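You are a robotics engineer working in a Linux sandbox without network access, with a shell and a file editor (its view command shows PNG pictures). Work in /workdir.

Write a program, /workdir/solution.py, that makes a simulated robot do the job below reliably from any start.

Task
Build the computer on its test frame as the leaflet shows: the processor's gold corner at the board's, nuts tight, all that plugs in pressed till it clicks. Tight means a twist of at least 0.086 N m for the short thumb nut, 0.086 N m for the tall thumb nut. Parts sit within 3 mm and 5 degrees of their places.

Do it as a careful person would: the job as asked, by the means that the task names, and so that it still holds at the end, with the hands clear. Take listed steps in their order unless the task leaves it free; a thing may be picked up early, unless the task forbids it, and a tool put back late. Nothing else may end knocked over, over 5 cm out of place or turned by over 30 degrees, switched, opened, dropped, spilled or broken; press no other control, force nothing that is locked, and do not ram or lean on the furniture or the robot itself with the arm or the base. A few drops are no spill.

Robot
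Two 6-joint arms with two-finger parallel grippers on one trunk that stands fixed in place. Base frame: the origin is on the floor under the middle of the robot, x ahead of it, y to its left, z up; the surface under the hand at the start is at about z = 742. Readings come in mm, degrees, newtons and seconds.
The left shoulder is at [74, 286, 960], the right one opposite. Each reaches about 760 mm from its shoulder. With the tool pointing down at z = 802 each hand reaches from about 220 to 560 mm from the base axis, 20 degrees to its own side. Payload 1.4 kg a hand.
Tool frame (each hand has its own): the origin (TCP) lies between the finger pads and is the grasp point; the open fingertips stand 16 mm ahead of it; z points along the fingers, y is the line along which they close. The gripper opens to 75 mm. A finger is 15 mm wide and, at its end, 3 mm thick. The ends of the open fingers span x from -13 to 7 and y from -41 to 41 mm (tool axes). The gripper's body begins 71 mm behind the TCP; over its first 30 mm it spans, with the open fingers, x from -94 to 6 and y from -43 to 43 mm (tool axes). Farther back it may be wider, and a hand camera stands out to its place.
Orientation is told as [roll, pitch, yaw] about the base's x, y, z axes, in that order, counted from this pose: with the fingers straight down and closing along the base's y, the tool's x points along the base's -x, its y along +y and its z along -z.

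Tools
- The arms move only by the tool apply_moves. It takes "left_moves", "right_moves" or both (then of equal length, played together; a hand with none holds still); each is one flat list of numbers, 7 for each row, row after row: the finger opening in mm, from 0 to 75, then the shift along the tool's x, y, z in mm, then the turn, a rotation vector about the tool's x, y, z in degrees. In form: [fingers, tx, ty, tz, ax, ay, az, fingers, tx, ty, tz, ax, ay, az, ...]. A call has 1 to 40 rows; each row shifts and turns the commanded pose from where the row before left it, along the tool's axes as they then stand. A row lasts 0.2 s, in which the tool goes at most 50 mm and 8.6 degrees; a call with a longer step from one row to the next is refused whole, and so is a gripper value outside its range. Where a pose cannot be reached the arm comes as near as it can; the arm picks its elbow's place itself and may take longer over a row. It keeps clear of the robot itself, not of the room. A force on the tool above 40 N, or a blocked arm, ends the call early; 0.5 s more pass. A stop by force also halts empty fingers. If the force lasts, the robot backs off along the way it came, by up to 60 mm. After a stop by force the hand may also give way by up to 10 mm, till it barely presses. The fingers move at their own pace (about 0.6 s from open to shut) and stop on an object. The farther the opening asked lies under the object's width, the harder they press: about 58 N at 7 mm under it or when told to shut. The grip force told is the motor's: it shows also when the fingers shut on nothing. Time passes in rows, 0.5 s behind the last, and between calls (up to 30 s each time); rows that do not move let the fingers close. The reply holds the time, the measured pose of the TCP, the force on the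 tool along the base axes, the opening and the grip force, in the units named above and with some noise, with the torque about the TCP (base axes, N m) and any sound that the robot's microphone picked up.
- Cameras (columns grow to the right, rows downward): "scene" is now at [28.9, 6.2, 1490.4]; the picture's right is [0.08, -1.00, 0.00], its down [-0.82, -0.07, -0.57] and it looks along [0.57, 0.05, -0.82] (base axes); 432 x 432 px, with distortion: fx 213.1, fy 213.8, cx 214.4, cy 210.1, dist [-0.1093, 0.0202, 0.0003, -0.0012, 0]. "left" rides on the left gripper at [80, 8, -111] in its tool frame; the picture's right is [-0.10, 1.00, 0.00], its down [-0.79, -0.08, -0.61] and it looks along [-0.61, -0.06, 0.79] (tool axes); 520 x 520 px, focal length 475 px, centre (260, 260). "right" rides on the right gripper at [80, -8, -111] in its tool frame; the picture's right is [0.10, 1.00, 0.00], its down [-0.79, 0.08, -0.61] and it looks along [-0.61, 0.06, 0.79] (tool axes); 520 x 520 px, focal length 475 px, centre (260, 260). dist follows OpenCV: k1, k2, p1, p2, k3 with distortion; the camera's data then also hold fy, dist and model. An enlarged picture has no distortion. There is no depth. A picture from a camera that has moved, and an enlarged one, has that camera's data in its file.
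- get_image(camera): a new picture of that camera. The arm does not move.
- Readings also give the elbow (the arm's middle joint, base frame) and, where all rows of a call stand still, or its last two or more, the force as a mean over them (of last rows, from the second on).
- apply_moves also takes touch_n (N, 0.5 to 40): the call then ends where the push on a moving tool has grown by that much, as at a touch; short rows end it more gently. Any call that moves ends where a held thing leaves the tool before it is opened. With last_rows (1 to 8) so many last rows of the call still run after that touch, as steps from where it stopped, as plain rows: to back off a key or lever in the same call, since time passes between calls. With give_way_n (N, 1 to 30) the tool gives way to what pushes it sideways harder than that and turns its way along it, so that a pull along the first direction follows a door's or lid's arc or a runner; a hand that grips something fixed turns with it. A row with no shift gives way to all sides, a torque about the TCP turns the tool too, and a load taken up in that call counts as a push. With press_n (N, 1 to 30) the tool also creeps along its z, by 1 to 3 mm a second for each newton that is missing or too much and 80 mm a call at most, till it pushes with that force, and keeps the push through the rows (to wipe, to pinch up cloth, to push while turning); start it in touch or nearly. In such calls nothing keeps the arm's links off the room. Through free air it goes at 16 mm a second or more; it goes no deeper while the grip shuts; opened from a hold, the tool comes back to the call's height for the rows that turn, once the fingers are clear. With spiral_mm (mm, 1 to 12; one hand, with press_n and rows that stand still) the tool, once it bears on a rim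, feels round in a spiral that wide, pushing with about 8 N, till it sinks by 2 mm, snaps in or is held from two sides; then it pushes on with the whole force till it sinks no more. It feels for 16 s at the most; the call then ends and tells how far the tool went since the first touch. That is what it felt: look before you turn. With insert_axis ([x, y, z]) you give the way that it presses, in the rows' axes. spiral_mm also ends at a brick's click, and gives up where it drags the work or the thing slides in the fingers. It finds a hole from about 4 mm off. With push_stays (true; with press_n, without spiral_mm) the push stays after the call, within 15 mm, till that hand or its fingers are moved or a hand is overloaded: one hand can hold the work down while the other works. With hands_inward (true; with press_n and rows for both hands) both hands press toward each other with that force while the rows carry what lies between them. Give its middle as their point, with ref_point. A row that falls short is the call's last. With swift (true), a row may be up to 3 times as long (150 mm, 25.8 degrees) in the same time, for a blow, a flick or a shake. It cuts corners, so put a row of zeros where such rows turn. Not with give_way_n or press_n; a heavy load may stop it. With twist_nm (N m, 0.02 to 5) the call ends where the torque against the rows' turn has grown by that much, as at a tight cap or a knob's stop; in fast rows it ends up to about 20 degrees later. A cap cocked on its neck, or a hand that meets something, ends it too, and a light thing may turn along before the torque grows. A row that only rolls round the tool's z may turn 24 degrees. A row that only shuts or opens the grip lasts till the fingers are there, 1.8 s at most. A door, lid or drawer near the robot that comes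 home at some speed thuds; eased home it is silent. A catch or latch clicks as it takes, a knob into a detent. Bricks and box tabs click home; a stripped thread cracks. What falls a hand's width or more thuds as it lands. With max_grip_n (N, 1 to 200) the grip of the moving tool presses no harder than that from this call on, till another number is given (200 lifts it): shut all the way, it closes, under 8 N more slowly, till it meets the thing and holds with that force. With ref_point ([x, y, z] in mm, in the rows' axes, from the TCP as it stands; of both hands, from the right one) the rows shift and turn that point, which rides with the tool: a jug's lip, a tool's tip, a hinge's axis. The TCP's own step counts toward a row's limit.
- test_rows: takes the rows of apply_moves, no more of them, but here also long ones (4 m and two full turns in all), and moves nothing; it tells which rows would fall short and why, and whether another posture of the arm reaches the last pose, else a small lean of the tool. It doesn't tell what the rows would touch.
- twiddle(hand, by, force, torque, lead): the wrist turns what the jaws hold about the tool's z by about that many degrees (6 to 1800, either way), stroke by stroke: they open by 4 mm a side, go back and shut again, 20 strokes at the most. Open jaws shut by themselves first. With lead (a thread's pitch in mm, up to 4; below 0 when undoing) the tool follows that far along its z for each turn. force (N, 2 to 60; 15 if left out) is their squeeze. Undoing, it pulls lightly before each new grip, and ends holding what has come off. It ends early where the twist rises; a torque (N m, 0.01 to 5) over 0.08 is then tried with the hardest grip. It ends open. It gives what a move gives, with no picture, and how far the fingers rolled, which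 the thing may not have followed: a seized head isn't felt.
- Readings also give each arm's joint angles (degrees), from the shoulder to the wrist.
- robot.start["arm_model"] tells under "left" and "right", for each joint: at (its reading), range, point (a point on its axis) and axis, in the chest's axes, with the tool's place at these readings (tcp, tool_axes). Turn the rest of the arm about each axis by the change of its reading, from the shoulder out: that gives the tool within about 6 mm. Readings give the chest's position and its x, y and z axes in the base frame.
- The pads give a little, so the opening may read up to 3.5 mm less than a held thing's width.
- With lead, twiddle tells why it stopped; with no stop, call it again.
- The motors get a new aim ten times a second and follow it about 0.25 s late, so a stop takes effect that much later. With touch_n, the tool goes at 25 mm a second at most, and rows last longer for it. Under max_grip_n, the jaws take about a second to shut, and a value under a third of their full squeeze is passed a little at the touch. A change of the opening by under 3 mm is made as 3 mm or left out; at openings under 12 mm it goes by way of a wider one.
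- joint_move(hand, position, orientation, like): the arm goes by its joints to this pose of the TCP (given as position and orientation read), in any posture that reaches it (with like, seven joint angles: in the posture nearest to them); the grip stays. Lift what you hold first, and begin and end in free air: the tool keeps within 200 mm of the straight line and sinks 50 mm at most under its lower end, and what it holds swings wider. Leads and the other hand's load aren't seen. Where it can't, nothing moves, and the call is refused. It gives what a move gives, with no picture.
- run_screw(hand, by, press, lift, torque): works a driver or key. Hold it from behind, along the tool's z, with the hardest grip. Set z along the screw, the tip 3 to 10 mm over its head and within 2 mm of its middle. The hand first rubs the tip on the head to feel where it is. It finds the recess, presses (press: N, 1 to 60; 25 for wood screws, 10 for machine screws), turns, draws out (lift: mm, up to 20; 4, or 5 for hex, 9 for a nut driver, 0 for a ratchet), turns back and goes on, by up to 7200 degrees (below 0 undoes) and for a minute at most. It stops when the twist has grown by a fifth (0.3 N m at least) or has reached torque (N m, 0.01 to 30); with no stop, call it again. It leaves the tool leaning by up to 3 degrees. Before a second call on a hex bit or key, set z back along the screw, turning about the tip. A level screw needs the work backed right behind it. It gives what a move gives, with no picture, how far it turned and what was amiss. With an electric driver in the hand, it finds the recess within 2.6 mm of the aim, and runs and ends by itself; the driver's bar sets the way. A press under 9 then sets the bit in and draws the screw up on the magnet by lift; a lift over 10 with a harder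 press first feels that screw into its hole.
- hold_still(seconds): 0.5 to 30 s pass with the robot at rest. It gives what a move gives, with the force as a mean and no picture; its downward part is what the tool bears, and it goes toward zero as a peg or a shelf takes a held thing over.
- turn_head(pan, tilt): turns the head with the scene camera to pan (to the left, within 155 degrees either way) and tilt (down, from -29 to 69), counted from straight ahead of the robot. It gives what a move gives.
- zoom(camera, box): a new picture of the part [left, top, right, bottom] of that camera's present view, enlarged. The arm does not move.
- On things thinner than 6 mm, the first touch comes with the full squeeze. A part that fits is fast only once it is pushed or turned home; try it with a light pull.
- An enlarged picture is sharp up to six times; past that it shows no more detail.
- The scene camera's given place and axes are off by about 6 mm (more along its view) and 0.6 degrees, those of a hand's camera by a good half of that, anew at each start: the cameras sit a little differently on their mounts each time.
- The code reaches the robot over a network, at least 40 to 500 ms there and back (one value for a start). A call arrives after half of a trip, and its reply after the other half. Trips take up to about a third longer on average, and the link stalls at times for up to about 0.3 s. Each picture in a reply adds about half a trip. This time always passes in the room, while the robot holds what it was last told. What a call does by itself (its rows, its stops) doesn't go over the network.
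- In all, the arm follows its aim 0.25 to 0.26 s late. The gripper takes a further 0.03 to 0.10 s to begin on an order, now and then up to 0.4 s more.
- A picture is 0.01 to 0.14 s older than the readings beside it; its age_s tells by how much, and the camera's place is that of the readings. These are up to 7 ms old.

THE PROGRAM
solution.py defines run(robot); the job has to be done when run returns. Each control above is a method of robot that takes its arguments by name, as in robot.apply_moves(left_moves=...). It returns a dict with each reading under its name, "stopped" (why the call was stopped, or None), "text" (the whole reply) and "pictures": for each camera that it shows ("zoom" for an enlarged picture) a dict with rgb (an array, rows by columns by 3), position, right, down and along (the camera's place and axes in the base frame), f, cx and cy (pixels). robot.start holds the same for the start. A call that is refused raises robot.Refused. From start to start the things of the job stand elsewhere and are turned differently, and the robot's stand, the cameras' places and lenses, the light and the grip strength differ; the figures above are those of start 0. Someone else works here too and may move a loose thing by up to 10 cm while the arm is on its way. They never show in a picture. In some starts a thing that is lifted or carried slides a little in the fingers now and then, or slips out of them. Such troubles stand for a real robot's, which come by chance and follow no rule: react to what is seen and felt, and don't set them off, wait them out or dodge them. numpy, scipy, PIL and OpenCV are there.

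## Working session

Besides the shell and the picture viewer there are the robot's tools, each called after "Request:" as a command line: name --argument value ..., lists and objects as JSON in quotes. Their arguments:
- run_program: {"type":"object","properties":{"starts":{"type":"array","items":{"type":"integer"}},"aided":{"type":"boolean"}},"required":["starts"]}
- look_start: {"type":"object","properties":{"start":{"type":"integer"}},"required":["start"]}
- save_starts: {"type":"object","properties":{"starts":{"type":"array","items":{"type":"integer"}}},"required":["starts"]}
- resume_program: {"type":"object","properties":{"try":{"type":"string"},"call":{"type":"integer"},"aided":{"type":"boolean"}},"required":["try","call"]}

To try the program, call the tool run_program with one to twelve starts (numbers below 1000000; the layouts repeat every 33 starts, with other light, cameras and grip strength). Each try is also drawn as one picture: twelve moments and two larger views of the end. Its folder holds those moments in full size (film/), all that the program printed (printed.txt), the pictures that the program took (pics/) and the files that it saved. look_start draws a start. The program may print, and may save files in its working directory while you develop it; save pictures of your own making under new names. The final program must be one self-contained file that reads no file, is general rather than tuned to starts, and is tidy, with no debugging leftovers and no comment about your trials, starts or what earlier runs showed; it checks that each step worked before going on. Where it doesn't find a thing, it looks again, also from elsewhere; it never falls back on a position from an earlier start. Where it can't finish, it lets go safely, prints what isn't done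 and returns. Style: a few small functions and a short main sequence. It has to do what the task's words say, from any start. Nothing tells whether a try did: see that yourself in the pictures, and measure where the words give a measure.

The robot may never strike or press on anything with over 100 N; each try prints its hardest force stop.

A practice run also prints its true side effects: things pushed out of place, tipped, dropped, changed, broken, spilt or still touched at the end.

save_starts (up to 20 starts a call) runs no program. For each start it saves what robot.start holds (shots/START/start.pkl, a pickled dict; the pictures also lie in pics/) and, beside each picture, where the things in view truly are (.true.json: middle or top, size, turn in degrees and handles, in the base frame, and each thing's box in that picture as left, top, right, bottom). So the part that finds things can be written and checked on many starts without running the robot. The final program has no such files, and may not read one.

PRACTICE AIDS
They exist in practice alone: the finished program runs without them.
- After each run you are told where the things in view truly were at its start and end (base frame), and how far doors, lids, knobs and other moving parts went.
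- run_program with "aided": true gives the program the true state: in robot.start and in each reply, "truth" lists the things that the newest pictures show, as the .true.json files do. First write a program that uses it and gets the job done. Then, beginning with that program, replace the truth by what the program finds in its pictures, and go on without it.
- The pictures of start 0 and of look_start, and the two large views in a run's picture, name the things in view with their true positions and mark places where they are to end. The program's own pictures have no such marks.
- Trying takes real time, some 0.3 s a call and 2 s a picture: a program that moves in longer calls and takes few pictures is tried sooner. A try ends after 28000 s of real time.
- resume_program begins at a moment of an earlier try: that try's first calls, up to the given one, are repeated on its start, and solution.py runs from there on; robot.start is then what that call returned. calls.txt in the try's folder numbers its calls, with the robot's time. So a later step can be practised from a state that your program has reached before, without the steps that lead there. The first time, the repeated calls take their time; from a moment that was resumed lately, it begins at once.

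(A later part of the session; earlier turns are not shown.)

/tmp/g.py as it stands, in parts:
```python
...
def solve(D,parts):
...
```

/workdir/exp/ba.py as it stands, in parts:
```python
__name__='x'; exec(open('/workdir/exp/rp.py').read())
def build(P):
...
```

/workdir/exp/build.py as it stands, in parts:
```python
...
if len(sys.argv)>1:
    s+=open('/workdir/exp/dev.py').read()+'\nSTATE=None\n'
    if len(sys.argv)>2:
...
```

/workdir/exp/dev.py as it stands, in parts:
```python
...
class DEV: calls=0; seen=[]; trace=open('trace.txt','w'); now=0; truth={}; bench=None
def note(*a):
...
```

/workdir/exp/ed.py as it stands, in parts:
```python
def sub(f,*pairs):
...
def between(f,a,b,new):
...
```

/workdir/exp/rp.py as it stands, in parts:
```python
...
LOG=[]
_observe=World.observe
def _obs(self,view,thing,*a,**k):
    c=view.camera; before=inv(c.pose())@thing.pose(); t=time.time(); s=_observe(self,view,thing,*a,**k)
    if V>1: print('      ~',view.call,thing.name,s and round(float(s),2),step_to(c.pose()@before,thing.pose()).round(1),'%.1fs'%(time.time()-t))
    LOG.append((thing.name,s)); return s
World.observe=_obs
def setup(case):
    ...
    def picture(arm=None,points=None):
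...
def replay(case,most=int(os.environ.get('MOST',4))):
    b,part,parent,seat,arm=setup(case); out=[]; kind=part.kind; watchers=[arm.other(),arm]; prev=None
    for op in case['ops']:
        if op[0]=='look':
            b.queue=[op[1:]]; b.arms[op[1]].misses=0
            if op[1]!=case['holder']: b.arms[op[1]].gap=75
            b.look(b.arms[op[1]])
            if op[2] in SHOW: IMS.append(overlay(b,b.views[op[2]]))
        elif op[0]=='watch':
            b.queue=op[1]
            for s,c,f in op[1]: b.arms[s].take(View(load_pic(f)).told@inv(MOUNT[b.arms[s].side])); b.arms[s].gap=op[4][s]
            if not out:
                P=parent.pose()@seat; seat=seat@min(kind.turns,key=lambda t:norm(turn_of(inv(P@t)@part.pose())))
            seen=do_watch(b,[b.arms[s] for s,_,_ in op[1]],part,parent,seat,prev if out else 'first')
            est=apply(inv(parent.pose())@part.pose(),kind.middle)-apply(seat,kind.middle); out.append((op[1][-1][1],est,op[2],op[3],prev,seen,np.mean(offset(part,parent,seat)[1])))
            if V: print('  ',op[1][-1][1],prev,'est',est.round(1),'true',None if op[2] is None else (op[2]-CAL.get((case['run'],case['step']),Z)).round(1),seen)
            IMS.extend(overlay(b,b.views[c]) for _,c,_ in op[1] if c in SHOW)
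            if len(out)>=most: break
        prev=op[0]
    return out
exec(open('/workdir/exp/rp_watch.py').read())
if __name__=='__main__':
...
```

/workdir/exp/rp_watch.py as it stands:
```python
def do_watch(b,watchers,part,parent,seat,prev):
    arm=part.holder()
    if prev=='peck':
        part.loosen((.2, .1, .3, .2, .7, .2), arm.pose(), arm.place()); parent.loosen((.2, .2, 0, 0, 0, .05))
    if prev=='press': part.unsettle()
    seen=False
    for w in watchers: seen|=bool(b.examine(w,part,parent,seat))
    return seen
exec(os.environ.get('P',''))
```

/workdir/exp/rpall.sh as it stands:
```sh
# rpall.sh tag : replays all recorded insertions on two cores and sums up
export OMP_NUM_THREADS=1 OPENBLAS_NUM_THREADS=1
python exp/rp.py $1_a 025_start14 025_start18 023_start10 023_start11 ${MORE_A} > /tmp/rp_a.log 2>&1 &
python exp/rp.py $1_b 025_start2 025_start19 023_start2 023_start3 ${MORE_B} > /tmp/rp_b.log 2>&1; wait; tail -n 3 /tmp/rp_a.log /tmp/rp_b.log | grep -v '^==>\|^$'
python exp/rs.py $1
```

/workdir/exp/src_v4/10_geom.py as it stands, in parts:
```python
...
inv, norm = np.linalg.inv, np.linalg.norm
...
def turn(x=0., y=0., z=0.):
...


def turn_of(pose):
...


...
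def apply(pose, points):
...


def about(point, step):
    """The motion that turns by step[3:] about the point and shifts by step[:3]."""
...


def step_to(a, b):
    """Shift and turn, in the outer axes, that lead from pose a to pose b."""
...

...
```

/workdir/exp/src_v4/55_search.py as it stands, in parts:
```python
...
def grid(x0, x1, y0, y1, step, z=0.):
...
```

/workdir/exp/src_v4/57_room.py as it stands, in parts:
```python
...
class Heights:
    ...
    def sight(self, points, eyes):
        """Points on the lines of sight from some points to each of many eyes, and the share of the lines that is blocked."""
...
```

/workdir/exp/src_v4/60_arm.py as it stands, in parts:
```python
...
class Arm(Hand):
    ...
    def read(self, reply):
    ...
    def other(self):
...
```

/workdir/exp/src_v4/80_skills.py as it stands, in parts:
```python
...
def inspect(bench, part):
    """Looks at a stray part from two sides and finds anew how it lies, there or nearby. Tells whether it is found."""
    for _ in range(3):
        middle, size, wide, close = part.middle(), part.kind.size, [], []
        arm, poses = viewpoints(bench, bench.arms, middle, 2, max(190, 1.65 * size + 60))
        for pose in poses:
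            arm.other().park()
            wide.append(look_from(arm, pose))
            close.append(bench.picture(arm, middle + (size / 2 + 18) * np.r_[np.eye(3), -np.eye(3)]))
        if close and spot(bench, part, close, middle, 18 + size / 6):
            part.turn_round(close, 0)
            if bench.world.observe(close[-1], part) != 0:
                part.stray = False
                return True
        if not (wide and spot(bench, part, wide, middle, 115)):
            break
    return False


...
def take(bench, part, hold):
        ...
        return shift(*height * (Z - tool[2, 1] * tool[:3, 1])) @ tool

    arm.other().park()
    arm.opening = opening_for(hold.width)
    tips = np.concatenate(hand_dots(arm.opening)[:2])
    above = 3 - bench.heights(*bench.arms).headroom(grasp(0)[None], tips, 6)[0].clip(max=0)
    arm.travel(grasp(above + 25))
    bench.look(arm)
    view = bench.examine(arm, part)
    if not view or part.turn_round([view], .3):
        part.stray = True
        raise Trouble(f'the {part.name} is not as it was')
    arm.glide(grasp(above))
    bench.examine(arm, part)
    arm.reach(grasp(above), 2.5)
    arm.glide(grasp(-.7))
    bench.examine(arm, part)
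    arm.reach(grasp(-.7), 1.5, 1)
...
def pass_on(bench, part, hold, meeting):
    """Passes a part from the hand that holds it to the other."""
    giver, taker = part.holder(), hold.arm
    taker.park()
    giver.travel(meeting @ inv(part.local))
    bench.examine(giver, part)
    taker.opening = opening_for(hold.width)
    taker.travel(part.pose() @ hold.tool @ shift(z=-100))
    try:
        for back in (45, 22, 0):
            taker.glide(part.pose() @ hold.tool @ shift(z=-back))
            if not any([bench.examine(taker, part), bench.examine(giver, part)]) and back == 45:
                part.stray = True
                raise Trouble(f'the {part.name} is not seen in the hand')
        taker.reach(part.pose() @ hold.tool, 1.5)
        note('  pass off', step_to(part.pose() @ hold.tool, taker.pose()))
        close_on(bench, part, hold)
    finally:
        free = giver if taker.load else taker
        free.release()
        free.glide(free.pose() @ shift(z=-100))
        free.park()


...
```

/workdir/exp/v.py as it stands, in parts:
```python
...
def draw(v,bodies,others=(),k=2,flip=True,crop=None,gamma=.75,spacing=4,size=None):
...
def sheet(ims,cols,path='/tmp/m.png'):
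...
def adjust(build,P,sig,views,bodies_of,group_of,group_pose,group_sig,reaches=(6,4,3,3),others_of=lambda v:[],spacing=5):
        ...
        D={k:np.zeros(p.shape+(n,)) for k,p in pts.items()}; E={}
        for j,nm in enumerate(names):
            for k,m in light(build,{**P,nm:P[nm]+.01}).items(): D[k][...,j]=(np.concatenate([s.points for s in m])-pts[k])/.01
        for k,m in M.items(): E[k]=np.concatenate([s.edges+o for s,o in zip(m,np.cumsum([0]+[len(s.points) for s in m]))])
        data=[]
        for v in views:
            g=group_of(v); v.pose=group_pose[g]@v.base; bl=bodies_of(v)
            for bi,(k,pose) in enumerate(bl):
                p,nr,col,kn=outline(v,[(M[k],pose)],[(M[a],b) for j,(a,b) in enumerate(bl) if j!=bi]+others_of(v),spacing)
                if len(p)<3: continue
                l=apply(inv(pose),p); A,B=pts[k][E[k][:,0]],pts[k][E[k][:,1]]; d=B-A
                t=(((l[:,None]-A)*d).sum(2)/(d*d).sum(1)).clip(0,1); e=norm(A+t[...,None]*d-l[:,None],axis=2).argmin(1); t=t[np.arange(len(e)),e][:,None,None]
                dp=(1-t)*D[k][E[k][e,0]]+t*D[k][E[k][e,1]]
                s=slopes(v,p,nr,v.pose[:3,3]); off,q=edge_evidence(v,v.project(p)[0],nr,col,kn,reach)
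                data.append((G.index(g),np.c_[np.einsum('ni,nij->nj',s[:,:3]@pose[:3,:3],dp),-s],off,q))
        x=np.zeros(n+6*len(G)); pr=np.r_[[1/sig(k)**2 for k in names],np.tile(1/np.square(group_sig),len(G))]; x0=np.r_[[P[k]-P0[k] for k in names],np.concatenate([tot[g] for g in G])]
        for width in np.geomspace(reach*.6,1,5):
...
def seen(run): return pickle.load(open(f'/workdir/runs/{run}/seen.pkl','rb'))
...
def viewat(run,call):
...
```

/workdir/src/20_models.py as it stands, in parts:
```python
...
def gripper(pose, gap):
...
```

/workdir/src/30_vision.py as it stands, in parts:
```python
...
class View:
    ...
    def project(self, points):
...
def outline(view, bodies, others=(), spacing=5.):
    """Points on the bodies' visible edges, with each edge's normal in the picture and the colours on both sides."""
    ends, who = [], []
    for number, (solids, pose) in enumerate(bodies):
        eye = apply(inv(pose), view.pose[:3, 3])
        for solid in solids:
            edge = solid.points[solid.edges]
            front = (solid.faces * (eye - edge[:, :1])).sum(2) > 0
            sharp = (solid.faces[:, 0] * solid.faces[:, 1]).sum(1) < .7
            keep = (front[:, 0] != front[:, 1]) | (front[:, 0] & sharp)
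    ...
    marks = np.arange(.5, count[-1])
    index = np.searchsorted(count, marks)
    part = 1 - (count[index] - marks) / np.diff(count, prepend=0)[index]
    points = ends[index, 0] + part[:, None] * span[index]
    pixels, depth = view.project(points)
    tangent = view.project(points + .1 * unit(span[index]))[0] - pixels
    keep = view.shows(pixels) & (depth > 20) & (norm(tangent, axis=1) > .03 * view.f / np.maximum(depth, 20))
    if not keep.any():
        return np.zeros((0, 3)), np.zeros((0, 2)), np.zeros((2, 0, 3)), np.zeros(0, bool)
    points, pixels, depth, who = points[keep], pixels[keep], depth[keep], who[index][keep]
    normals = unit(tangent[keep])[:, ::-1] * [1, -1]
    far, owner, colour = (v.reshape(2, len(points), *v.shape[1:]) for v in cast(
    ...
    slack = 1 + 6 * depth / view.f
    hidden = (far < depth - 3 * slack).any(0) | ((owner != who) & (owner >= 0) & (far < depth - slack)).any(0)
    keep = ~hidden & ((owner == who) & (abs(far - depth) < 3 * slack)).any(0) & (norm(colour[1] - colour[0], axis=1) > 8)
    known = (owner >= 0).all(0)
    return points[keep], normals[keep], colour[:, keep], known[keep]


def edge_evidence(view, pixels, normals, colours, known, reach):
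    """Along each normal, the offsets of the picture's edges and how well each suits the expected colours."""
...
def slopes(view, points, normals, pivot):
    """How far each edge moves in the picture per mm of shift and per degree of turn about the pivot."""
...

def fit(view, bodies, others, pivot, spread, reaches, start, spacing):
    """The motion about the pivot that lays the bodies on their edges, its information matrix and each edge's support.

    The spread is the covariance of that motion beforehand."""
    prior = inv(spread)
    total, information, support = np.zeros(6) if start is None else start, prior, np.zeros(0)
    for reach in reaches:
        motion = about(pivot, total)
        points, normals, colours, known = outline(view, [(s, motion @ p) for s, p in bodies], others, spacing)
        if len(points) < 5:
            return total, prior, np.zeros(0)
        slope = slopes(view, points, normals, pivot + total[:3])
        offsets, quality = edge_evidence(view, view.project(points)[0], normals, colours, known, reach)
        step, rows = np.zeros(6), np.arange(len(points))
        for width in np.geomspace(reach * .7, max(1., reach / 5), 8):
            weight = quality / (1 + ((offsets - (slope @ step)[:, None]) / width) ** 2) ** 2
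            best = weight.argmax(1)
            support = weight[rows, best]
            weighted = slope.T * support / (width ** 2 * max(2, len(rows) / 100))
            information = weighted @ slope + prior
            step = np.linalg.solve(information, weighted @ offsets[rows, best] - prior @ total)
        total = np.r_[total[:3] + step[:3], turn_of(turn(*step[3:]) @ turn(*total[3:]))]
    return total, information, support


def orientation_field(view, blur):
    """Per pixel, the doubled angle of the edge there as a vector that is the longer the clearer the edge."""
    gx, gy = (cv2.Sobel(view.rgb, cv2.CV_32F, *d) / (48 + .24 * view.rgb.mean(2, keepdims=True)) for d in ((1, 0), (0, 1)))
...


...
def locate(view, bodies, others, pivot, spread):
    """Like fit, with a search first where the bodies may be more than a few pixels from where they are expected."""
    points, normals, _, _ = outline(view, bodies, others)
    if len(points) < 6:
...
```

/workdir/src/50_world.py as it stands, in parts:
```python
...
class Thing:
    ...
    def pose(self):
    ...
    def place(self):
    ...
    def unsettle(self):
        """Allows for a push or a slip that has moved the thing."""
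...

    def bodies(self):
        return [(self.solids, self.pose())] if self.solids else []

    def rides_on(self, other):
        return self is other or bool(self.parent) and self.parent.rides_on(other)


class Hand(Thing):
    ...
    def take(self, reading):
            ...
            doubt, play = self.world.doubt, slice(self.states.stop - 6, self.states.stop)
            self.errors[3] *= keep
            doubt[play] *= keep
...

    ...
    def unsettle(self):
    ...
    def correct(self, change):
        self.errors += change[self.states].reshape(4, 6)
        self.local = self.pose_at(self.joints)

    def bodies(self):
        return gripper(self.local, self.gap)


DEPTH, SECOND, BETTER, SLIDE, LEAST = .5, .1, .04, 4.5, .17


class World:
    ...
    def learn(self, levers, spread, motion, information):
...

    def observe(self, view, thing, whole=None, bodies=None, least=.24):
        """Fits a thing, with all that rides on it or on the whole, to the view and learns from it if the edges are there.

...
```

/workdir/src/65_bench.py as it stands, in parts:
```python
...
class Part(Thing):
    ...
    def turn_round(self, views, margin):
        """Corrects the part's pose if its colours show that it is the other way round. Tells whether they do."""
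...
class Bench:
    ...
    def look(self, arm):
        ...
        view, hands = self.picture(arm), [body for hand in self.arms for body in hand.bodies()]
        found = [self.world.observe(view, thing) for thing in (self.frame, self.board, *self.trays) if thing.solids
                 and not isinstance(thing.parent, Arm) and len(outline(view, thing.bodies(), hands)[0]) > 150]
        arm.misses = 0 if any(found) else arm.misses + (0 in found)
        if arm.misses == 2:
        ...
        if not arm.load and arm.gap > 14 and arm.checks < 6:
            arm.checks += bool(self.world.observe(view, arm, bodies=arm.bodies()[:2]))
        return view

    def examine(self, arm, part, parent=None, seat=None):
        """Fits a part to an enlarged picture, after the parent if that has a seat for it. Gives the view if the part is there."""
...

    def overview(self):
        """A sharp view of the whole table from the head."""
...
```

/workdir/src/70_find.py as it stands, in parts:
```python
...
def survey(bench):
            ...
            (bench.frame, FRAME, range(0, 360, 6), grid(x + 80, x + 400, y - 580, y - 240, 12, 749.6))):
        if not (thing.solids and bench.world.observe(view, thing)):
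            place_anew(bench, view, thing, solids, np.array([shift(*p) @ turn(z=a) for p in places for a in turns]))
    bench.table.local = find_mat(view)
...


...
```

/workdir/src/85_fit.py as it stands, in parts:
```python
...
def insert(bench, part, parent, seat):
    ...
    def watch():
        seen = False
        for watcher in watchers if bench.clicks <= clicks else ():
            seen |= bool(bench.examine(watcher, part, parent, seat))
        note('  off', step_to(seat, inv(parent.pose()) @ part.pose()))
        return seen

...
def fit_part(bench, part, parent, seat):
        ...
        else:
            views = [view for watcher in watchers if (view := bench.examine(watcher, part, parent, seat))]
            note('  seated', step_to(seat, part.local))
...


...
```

```bash
cd /workdir; cat > /tmp/e.py <<'E'
exec(open('/workdir/exp/ed.py').read())
sub('30_vision.py','''with each edge's normal in the picture and the colours on both sides."""''','''with each edge's normal in the picture, the colours on both sides,
    whether both are known, and whether the normal points out of the body (1), into it (-1) or neither."""''',
 "np.zeros((2, 0, 3)), np.zeros(0, bool)","np.zeros((2, 0, 3)), np.zeros(0, bool), np.zeros(0)",
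 """    keep = ~hidden & ((owner == who) & (abs(far - depth) < 3 * slack)).any(0) & (norm(colour[1] - colour[0], axis=1) > 8)
    known = (owner >= 0).all(0)
    return points[keep], normals[keep], colour[:, keep], known[keep]
""","""    inside = (owner == who) & (abs(far - depth) < 3 * slack)
    keep = ~hidden & inside.any(0) & (norm(colour[1] - colour[0], axis=1) > 8)
    return points[keep], normals[keep], colour[:, keep], (owner >= 0).all(0)[keep], [1., -1] @ inside[:, keep]
""","points, normals, _, _ = outline(view, bodies, others)","points, normals, *_ = outline(view, bodies, others)")
between('30_vision.py',"def fit(view","def orientation_field",'''def fit(view, bodies, others, pivot, spread, reaches, start, spacing):
    """The motion about the pivot that lays the bodies on their edges, its information matrix and each edge's support.

    The spread is the covariance of that motion beforehand. The bodies may look a little thicker or thinner than they are."""
    prior = np.diag([0] * 6 + [SWELL ** -2.]) + np.pad(inv(spread), (0, 1))
    total, information, support = np.zeros(6) if start is None else start, prior, np.zeros(0)
    for reach in reaches:
        motion = about(pivot, total)
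        points, normals, colours, known, outward = outline(view, [(s, motion @ p) for s, p in bodies], others, spacing)
        if len(points) < 5:
            return total, inv(spread), np.zeros(0)
        pixels, depth = view.project(points)
        slope = np.c_[slopes(view, points, normals, pivot + total[:3]), outward * view.f / depth]
        offsets, quality = edge_evidence(view, pixels, normals, colours, known, reach)
        step, rows = np.zeros(7), np.arange(len(points))
        for width in np.geomspace(reach * .7, max(1., reach / 5), 8):
            weight = quality / (1 + ((offsets - (slope @ step)[:, None]) / width) ** 2) ** 2
            best = weight.argmax(1)
            support = weight[rows, best]
            weighted = slope.T * support / (width ** 2 * max(2, len(rows) / 100))
            information = weighted @ slope + prior
            step = np.linalg.solve(information, weighted @ offsets[rows, best] - prior[:, :6] @ total)
        total = np.r_[total[:3] + step[:3], turn_of(turn(*step[3:6]) @ turn(*total[3:]))]
    return total, inv(inv(information)[:6, :6]), support


''')
sub('50_world.py',"DEPTH, SECOND, BETTER, SLIDE, LEAST = .5, .1, .04, 4.5, .17","DEPTH, SECOND, BETTER, SLIDE, LEAST, SWELL = .5, .1, .04, 4.5, .17, .25",
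 """    def bodies(self):
        return [(self.solids, self.pose())] if self.solids else []
""","""    def bodies(self):
        return [(self.solids, self.pose())] if self.solids else []

    def seen_bodies(self):
        return self.bodies()
""","""        return gripper(self.local, self.gap)
""","""        return gripper(self.local, self.gap)

    def seen_bodies(self):
        return self.bodies()[:2]
""")
between('50_world.py',"    def observe(self",None,'''    def remember(self):
        """Gives a function that undoes all that is learnt from now on."""
        doubt, things = self.doubt.copy(), [(thing, thing.local, getattr(thing, 'errors', None)) for thing in self.things]

        def undo():
            self.doubt = doubt.copy()
            for thing, thing.local, thing.errors in things:
                pass
        return undo

    def match(self, view, thing, group, least):
        """Fits a group of things that move with one thing to a view, and learns from it if the edges are there. Gives their support."""
        view.pose, bodies = view.camera.pose(), [body for other in group for body in other.seen_bodies()]
        corners = np.concatenate([apply(pose, solid.box) for solids, pose in bodies for solid in solids])
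        depth = np.r_[DEPTH * (corners.mean(0) - view.pose[:3, 3]) / norm(np.ptp(corners, axis=0)), 0, 0, 0]
        levers, spread = self.spread(thing, view.camera, thing.place())
        spread += np.outer(depth, depth)
        motion, information, support = locate(view, bodies, self.bodies(group), thing.place(), spread)
        if len(support) >= 12 and support.mean() > least:
            self.learn(levers, spread, motion, information)
        return support

    def observe(self, thing, *views, whole=None, least=.24):
        """Learns from some views where a thing is, with all that rides on it or on the whole.

        If its edges are few or a hand holds it, it may have moved: then it is also sought with more doubt, and the better result stands.
        Gives for each view whether it shows the thing, or None if too little of it is in sight."""
        group, start = [other for other in self.things if other.rides_on(whole or thing)], self.remember()
        first = [self.match(view, thing, group, least) for view in views]
        counts = np.array([len(support) for support in first])
        merits = np.array([support.sum() for support in first]) / counts.clip(1)
        if isinstance(thing.parent, Hand) or (merits[counts >= 12] < .42).any():
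            keep = self.remember()
            start()
            for shaken in [thing] + [view.camera.parent for view in views if view.camera.parent and not view.placed]:
                shaken.unsettle()
            better = np.array([(support := self.match(view, thing, group, least + SECOND)).sum() / max(len(support), count, 1)
                               for view, count in zip(views, counts)])
            if (better - merits)[counts >= 12].sum() > BETTER * len(views) and better.max() > least + SECOND:
                merits, least = better, least + SECOND
            else:
                keep()
        self.merits = merits
        for view, merit in zip(views, merits):
            view.pose, view.placed = view.camera.pose(), view.placed or merit > least
        return [None if count < 12 else bool(merit > least) for merit, count in zip(merits, counts)]
''')
sub('50_world.py',"""        self.errors[3] *= keep""" if 0 else "self.errors[3] *= keep","self.errors = self.errors * [[1], [1], [1], [keep]]","self.errors += change[self.states].reshape(4, 6)","self.errors = self.errors + change[self.states].reshape(4, 6)")
sub('65_bench.py',"""[self.world.observe(view, thing) for thing in""","""[self.world.observe(thing, view)[0] for thing in""","(0 in found)","(False in found)","bool(self.world.observe(view, arm, bodies=arm.bodies()[:2]))","any(self.world.observe(arm, view))")
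between('65_bench.py',"    def examine(self","    def overview",'''    def examine(self, arms, part, parent=None, seat=None):
        """Fits a part to an enlarged picture from each arm, after the parent if that has a seat for it. Gives the views that show the part."""
        points = apply(part.pose(), part.kind.points)
        if parent:
            points = np.r_[points, apply(parent.pose() @ seat, grid(-25, 26, -25, 26, 50))]
        views = [self.picture(arm, points) for arm in arms]
        for arm, view in zip(arms, views):
            if parent and False in self.world.observe(parent, view, whole=self.frame, least=LEAST):
                arm.unsettle()
        return list(itertools.compress(views, self.world.observe(part, *views)))

''')
sub('70_find.py',"bench.world.observe(view, thing)):","any(bench.world.observe(thing, view))):","    bench.world.observe(view, thing)\n","    bench.world.observe(thing, view)\n")
sub('80_skills.py',"if bench.world.observe(close[-1], part) != 0:","if False not in bench.world.observe(part, close[-1]):","""    view = bench.examine(arm, part)
    if not view or part.turn_round([view], .3):""","""    views = bench.examine([arm], part)
    if not views or part.turn_round(views, .3):""","bench.examine(arm, part)","bench.examine([arm], part)","    bench.examine(giver, part)\n","    bench.examine([giver], part)\n",
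 "not any([bench.examine(taker, part), bench.examine(giver, part)])","not bench.examine([taker, giver], part)")
sub('85_fit.py',"""        seen = False
        for watcher in watchers if bench.clicks <= clicks else ():
            seen |= bool(bench.examine(watcher, part, parent, seat))
""","""        seen = bench.clicks > clicks or bench.examine(watchers, part, parent, seat)
""","views = [view for watcher in watchers if (view := bench.examine(watcher, part, parent, seat))]","views = bench.examine(watchers, part, parent, seat)")
E
python /tmp/e.py; sed -i 's/p,nr,col,kn=outline/p,nr,col,kn,_=outline/' exp/v.py
python - <<'E'
s=open('/workdir/exp/rp.py').read(); i=s.index('def _obs'); j=s.index('World.observe=_obs')
s=s[:i]+'''def _obs(self,thing,*views,**k):
    c=views[0].camera; before=inv(c.pose())@thing.pose(); t=time.time(); s=_observe(self,thing,*views,**k)
    if V>1: print('      ~',views[0].call,thing.name,s,self.merits.round(2),step_to(c.pose()@before,thing.pose()).round(1),'%.1fs'%(time.time()-t))
    LOG.extend((thing.name,a and m) for a,m in zip(s,self.merits)); return s
'''+s[j:]
s=s.replace("out.append((op[1][-1][1],est,op[2],op[3],prev,seen,","seen=bool(seen); out.append((op[1][-1][1],est,op[2],op[3],prev,seen,")
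open('/workdir/exp/rp.py','w').write(s)
s=open('/workdir/exp/rp_watch.py').read(); i=s.index("    seen=False"); j=s.index("exec(os")
open('/workdir/exp/rp_watch.py','w').write(s[:i]+"    return b.examine(watchers,part,parent,seat)\n"+s[j:])
s=open('/workdir/exp/dev.py').read(); i=s.index('def _obs'); j=s.index('World.observe=_obs')
s=s[:i]+'''def _obs(self,thing,*views,**k):
    camera=views[0].camera; before=inv(camera.pose())@thing.pose(); t=time.time(); s=_observe(self,thing,*views,**k)
    note('   ~',getattr(views[0],'call',0),thing.name,*['-' if a is None else '%.2f%s'%(m,'' if a else '!') for a,m in zip(s,self.merits)],step_to(camera.pose()@before,thing.pose()),'%.1fs'%(time.time()-t))
    for v,a,m in zip(views,s,self.merits):
        DEV.seen.append(dict(call=getattr(v,'call',0),name=thing.name,support=a and m,camera=v.camera.pose(),poses=[(t.name,t.pose()) for t in self.things if t.solids],hands=[(t.pose(),t.gap) for t in self.things if isinstance(t,Hand)],pose=thing.pose()))
    return s
'''+s[j:]
open('/workdir/exp/dev.py','w').write(s)
E
V=2 MOST=3 python exp/rp.py t 025_start18:15 025_start2:7 025_start19:18 025_start18:18 2>&1 | grep -v "tray\|frame\|board" | cut -c1-130
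```

```text
025_start18 15 solid state drive
      ~ 1071 solid state drive [True, True] [0.61 0.53] [-1.5 -0.1  1.9  0.  -0.1 -0. ] 0.3s
   1072 look est [ 2.8 -0.  45. ] true [ 2.7 -2.1 45. ] True
      ~ 1074 solid state drive [True, True] [0.52 0.5 ] [-0.1 -0.4  1.  -0.  -0.  -0. ] 0.3s
   1075 watch est [ 0.5 -3.7 30.8] true [ 0.6 -6.  30. ] True
      ~ 1078 solid state drive [True, True] [0.63 0.44] [-0.3  0.2 -0.2  0.1  0.1 -0. ] 0.3s
   1079 peck est [-1.1 -2.1 24.2] true [-1.3 -4.  24. ] True
025_start2 7 memory module
      ~ 560 memory module [True, True] [0.63 0.69] [ 0.  -0.   0.2 -0.1 -0.3  0. ] 0.4s
   561 look est [-1.4  1.2 27.8] true [-1.1  0.9 27. ] True
      ~ 563 memory module [True, True] [0.51 0.7 ] [-0.1  0.1  0.   0.  -0.1 -0. ] 0.4s
   564 watch est [ 1.3 -1.8  8.9] true [ 1.2 -1.9  9. ] True
      ~ 566 memory module [True, True] [0.53 0.73] [-0.   0.2  0.3  0.3  0.   0. ] 0.4s
   567 peck est [-0.4 -0.3  1. ] true [-1.  -0.1  1. ] True
025_start19 18 aerial
      ~ 1071 aerial [True, True] [0.65 0.54] [-0.1 -0.9 -1.3  0.4  0.9  0. ] 0.2s
   1072 look est [-8.7  1.4 23.4] true [-11.1   1.4  21. ] True
      ~ 1074 aerial [True, True] [0.61 0.5 ] [ 1.5  1.3 -0.1  0.1  0.1 -0. ] 0.3s
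   1075 watch est [-1.2 -0.4 10.4] true [-2.  -0.1  8. ] True
      ~ 1077 aerial [True, True] [0.57 0.5 ] [-0.3  0.1  0.2 -0.1  0.  -0. ] 0.2s
   1078 peck est [1.2 0.  4.4] true [0. 0. 2.] True
025_start18 18 aerial
      ~ 1227 aerial [True, True] [0.84 0.59] [-1.8 -1.  -6.7 -0.4  0.3 -0. ] 0.2s
   1228 look est [ 1.8 -2.7 20.7] true [ 1. -2. 19.] True
      ~ 1230 aerial [True, True] [0.81 0.54] [ 0.  -0.  -0.1 -0.1  0.  -0. ] 0.2s
   1231 watch est [-0.3 -0.6  6.4] true [-1.  0.  6.] True
      ~ 1236 aerial [True, True] [0.78 0.52] [ 0.1  0.2 -0.1 -0.2  0.1 -0. ] 0.2s
   1237 peck est [ 0.  -0.5  6.4] true [0. 0. 6.] True
```

```bash
cd /workdir; cat > /tmp/e.py <<'E'
exec(open('/workdir/exp/ed.py').read())
between('50_world.py',"        doubt, things = self.doubt.copy()","    def match(",'''        doubt, states = self.doubt.copy(), [dict(vars(thing)) for thing in self.things]

        def undo():
            self.doubt = doubt
            for thing, state in zip(self.things, states):
                vars(thing).update(state)
        return undo

''')
E
python /tmp/e.py; time bash exp/rpall.sh n2; python exp/rs.py n2 m | sed -n 2p
```

```text
n 334 time 711 xy50/90/99 [0.7, 1.69, 4.83] z [0.43, 1.37, 5.54]
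medians 
15 bad: 5/19:0@135[1.9 2.7 1.3] 3/2:0@75[ 2.7 -0.1  0.3] 3/10:2@239[-2.  4. -0.] 3/3:10@868[-1.4  2.7 -1.7] 5/2:11@764[ 0.4 -4.3  1. ] 5/18:15@1075[-0.1  2.4  0.8] 5/14:16@1315[-0.4 -5.   2.2] 3/10:18@1199[-1.7  0.1  4.3] 3/11:18@1198[-12.6  -6.3   1.9] 5/2:18@1586[0.1 0.1 5.2] 5/19:18@1078[1.2 0.  2.4] 5/18:19@1331[-1.8  0.2  4.3] 3/11:19@1346[ 2.  -0.9  2.1] 5/19:19@1115[-2.2 -1.2  0.6] 3/2:19@1271[-0.3 -0.4  4. ]
big 1849 none 3 zero 0 [0.3, 0.36, 0.46, 0.56]
parts 1112 none 0 zero 13 [0.29, 0.35, 0.52, 0.7]
medians {0: [0.2, -0.3, 0.5], 1: [0.0, 0.7, 0.5], 2: [0.6, 0.8, 0.2], 3: [-0.3, 0.0, -0.3], 4: [-0.2, -0.4, 0.2], 5: [-0.2, -0.1, 0.0], 7: [0.3, 0.1, 0.1], 8: [-0.1, 0.2, 0.1], 9: [0.2, -0.4, 0.1], 10: [-0.1, 0.4, 0.3], 11: [0.2, 0.1, 0.4], 12: [-0.3, -0.6, -0.1], 13: [-0.3, -0.1, 0.5], 14: [0.2, 0.1, -0.4], 15: [-0.1, 0.3, -0.2], 16: [-0.2, -0.0, 0.3], 17: [-0.0, 0.3, 0.1], 18: [0.2, -0.3, 0.8], 19: [-0.1, -0.2, 1.5]}
real	6m4.269s
user	11m44.500s
sys	0m2.515s
```

```bash
cd /workdir; V=2 MOST=3 SHOW="1198 1199 1330 1331 763 764 238 239 1197" python exp/rp.py t 023_start10:18 025_start18:19 025_start2:11 023_start10:2 023_start11:18 2>&1 | grep -v "tray\|frame\|board" | cut -c1-130
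```

```text
023_start10 18 aerial
      ~ 1186 aerial [True, True] [0.7  0.35] [-0.3 -0.1  1.1  0.4 -0.4  0. ] 0.3s
   1187 look est [-0.9 -2.5 25. ] true [ 0.9 -3.  22. ] True
      ~ 1189 aerial [True, True] [0.66 0.42] [-0.9 -0.3  0.5 -0.2  0.3  0. ] 0.2s
   1190 watch est [-5.4  0.1 12.4] true [-3.  -0.9  8. ] True
      ~ 1195 aerial [True, True] [0.65 0.44] [-0.6 -0.4  0.1 -0.6  0.3 -0. ] 0.2s
   1196 peck est [-3.7 -0.7 11.3] true [-2.  -0.9  7. ] True
025_start18 19 aerial
      ~ 1324 aerial [True, True] [0.54 0.49] [ 0.8 -1.2 -0.1 -0.  -0.1  0. ] 0.3s
   1325 look est [ 0.6  0.2 30.5] true [ 3.  -0.1 26. ] True
      ~ 1327 aerial [True, True] [0.47 0.46] [ 0.  -0.   0.1 -0.   0.   0. ] 0.2s
   1328 watch est [-0.7  0.6 10.2] true [2. 1. 6.] True
      ~ 1330 aerial [True, True] [0.45 0.42] [0.3 0.1 0.  0.  0.2 0.1] 0.2s
   1331 peck est [-0.8  0.2  5.3] true [ 1. -0.  1.] True
025_start2 11 tall thumb nut
      ~ 760 tall thumb nut [True, True] [0.55 0.62] [-0.3  0.3 -0.3  0.4  0.1 -0. ] 0.3s
   761 look est [-0.   4.6 26. ] true [ 0.4  4.8 25.3] True
      ~ 763 tall thumb nut [True, True] [0.53 0.65] [-2.2 -1.9 -0.1 -0.  -0.1 -0. ] 0.3s
   764 watch est [ 0.4 -3.5 10.4] true [-0.1  0.7  9.3] True
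      ~ 766 tall thumb nut [True, True] [0.52 0.6 ] [-0.3  3.4  0.7  0.   0.1  0.5] 0.3s
   767 peck est [ 0.1 -0.3  3.9] true [ 0.  -0.3  4.3] True
023_start10 2 short thumb nut
      ~ 228 short thumb nut [True, True] [0.85 0.59] [ 0.3  0.3  0.4  0.1  0.5 -0. ] 0.3s
   229 look est [ 1.8  3.5 24.6] true [ 1.4  3.3 24.5] True
      ~ 231 short thumb nut [True, True] [0.85 0.55] [ 0.1  0.1  0.   0.   0.1 -0. ] 0.2s
   232 watch est [ 0.5 -0.7 13.1] true [ 0.2 -1.6 12.5] True
      ~ 235 short thumb nut [True, True] [0.81 0.58] [-1.2 -1.   0.  -0.1  0.2  0. ] 0.3s
   236 peck est [-2.   1.8  6.7] true [ 0.2 -1.6  6.5] True
023_start11 18 aerial
      ~ 1194 aerial [True, True] [0.68 0.58] [-3.3  4.3 -0.9  1.3 -0.6 -0.1] 0.3s
   1195 look est [ -0.6 -10.9  25.3] true [-0.7 -9.  23. ] True
      ~ 1197 aerial [True, True] [0.63 0.59] [-4.6 -0.5 -0.3 -0.2 -0.   0. ] 0.3s
   1198 watch est [-13.4 -11.4   9.9] true [-0.8 -5.   8. ] True
      ~ 1201 aerial [True, True] [0.6  0.62] [-0.3  1.1 -0.2 -0.5 -0.1  0.2] 0.3s
   1202 peck est [ 15.5   1.9 -10.8] true [ 14.9   2.5 -12. ] True
```

View /tmp/m.png

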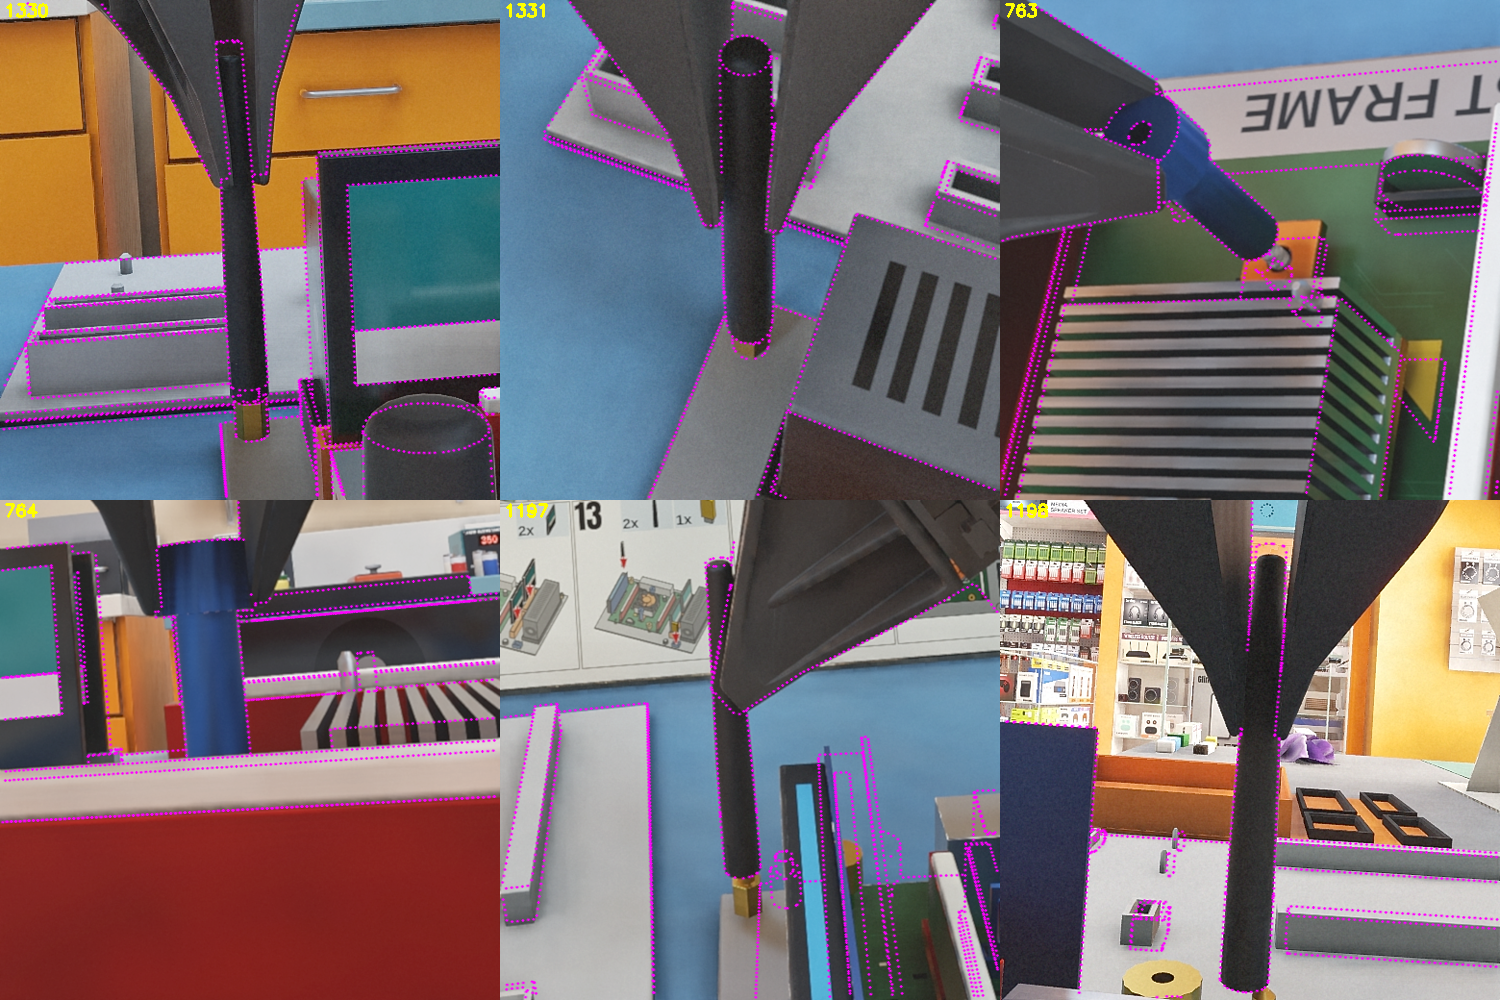

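```bash
cd /workdir; cat > /tmp/a.py <<'E'
__name__='x'; exec(open('/workdir/exp/rp.py').read())
ims=[]
for run,c,pos,w in (('025_start18',1330,(230,80),120),('025_start18',1330,(250,400),120),('023_start11',1198,(270,80),120),('023_start11',1197,(222,85),120),('023_start11',1197,(242,380),120),('025_start18',1331,(245,70),120)):
    v=viewat(run,c); k=v.size[0]/500; ims.append(draw(v,[],size=400,crop=((v.size[0]-pos[0]*k,v.size[1]-pos[1]*k),int(w*k)),gamma=.55))
sheet(ims,3)
E
python /tmp/a.py
```

```text
(no output)
```

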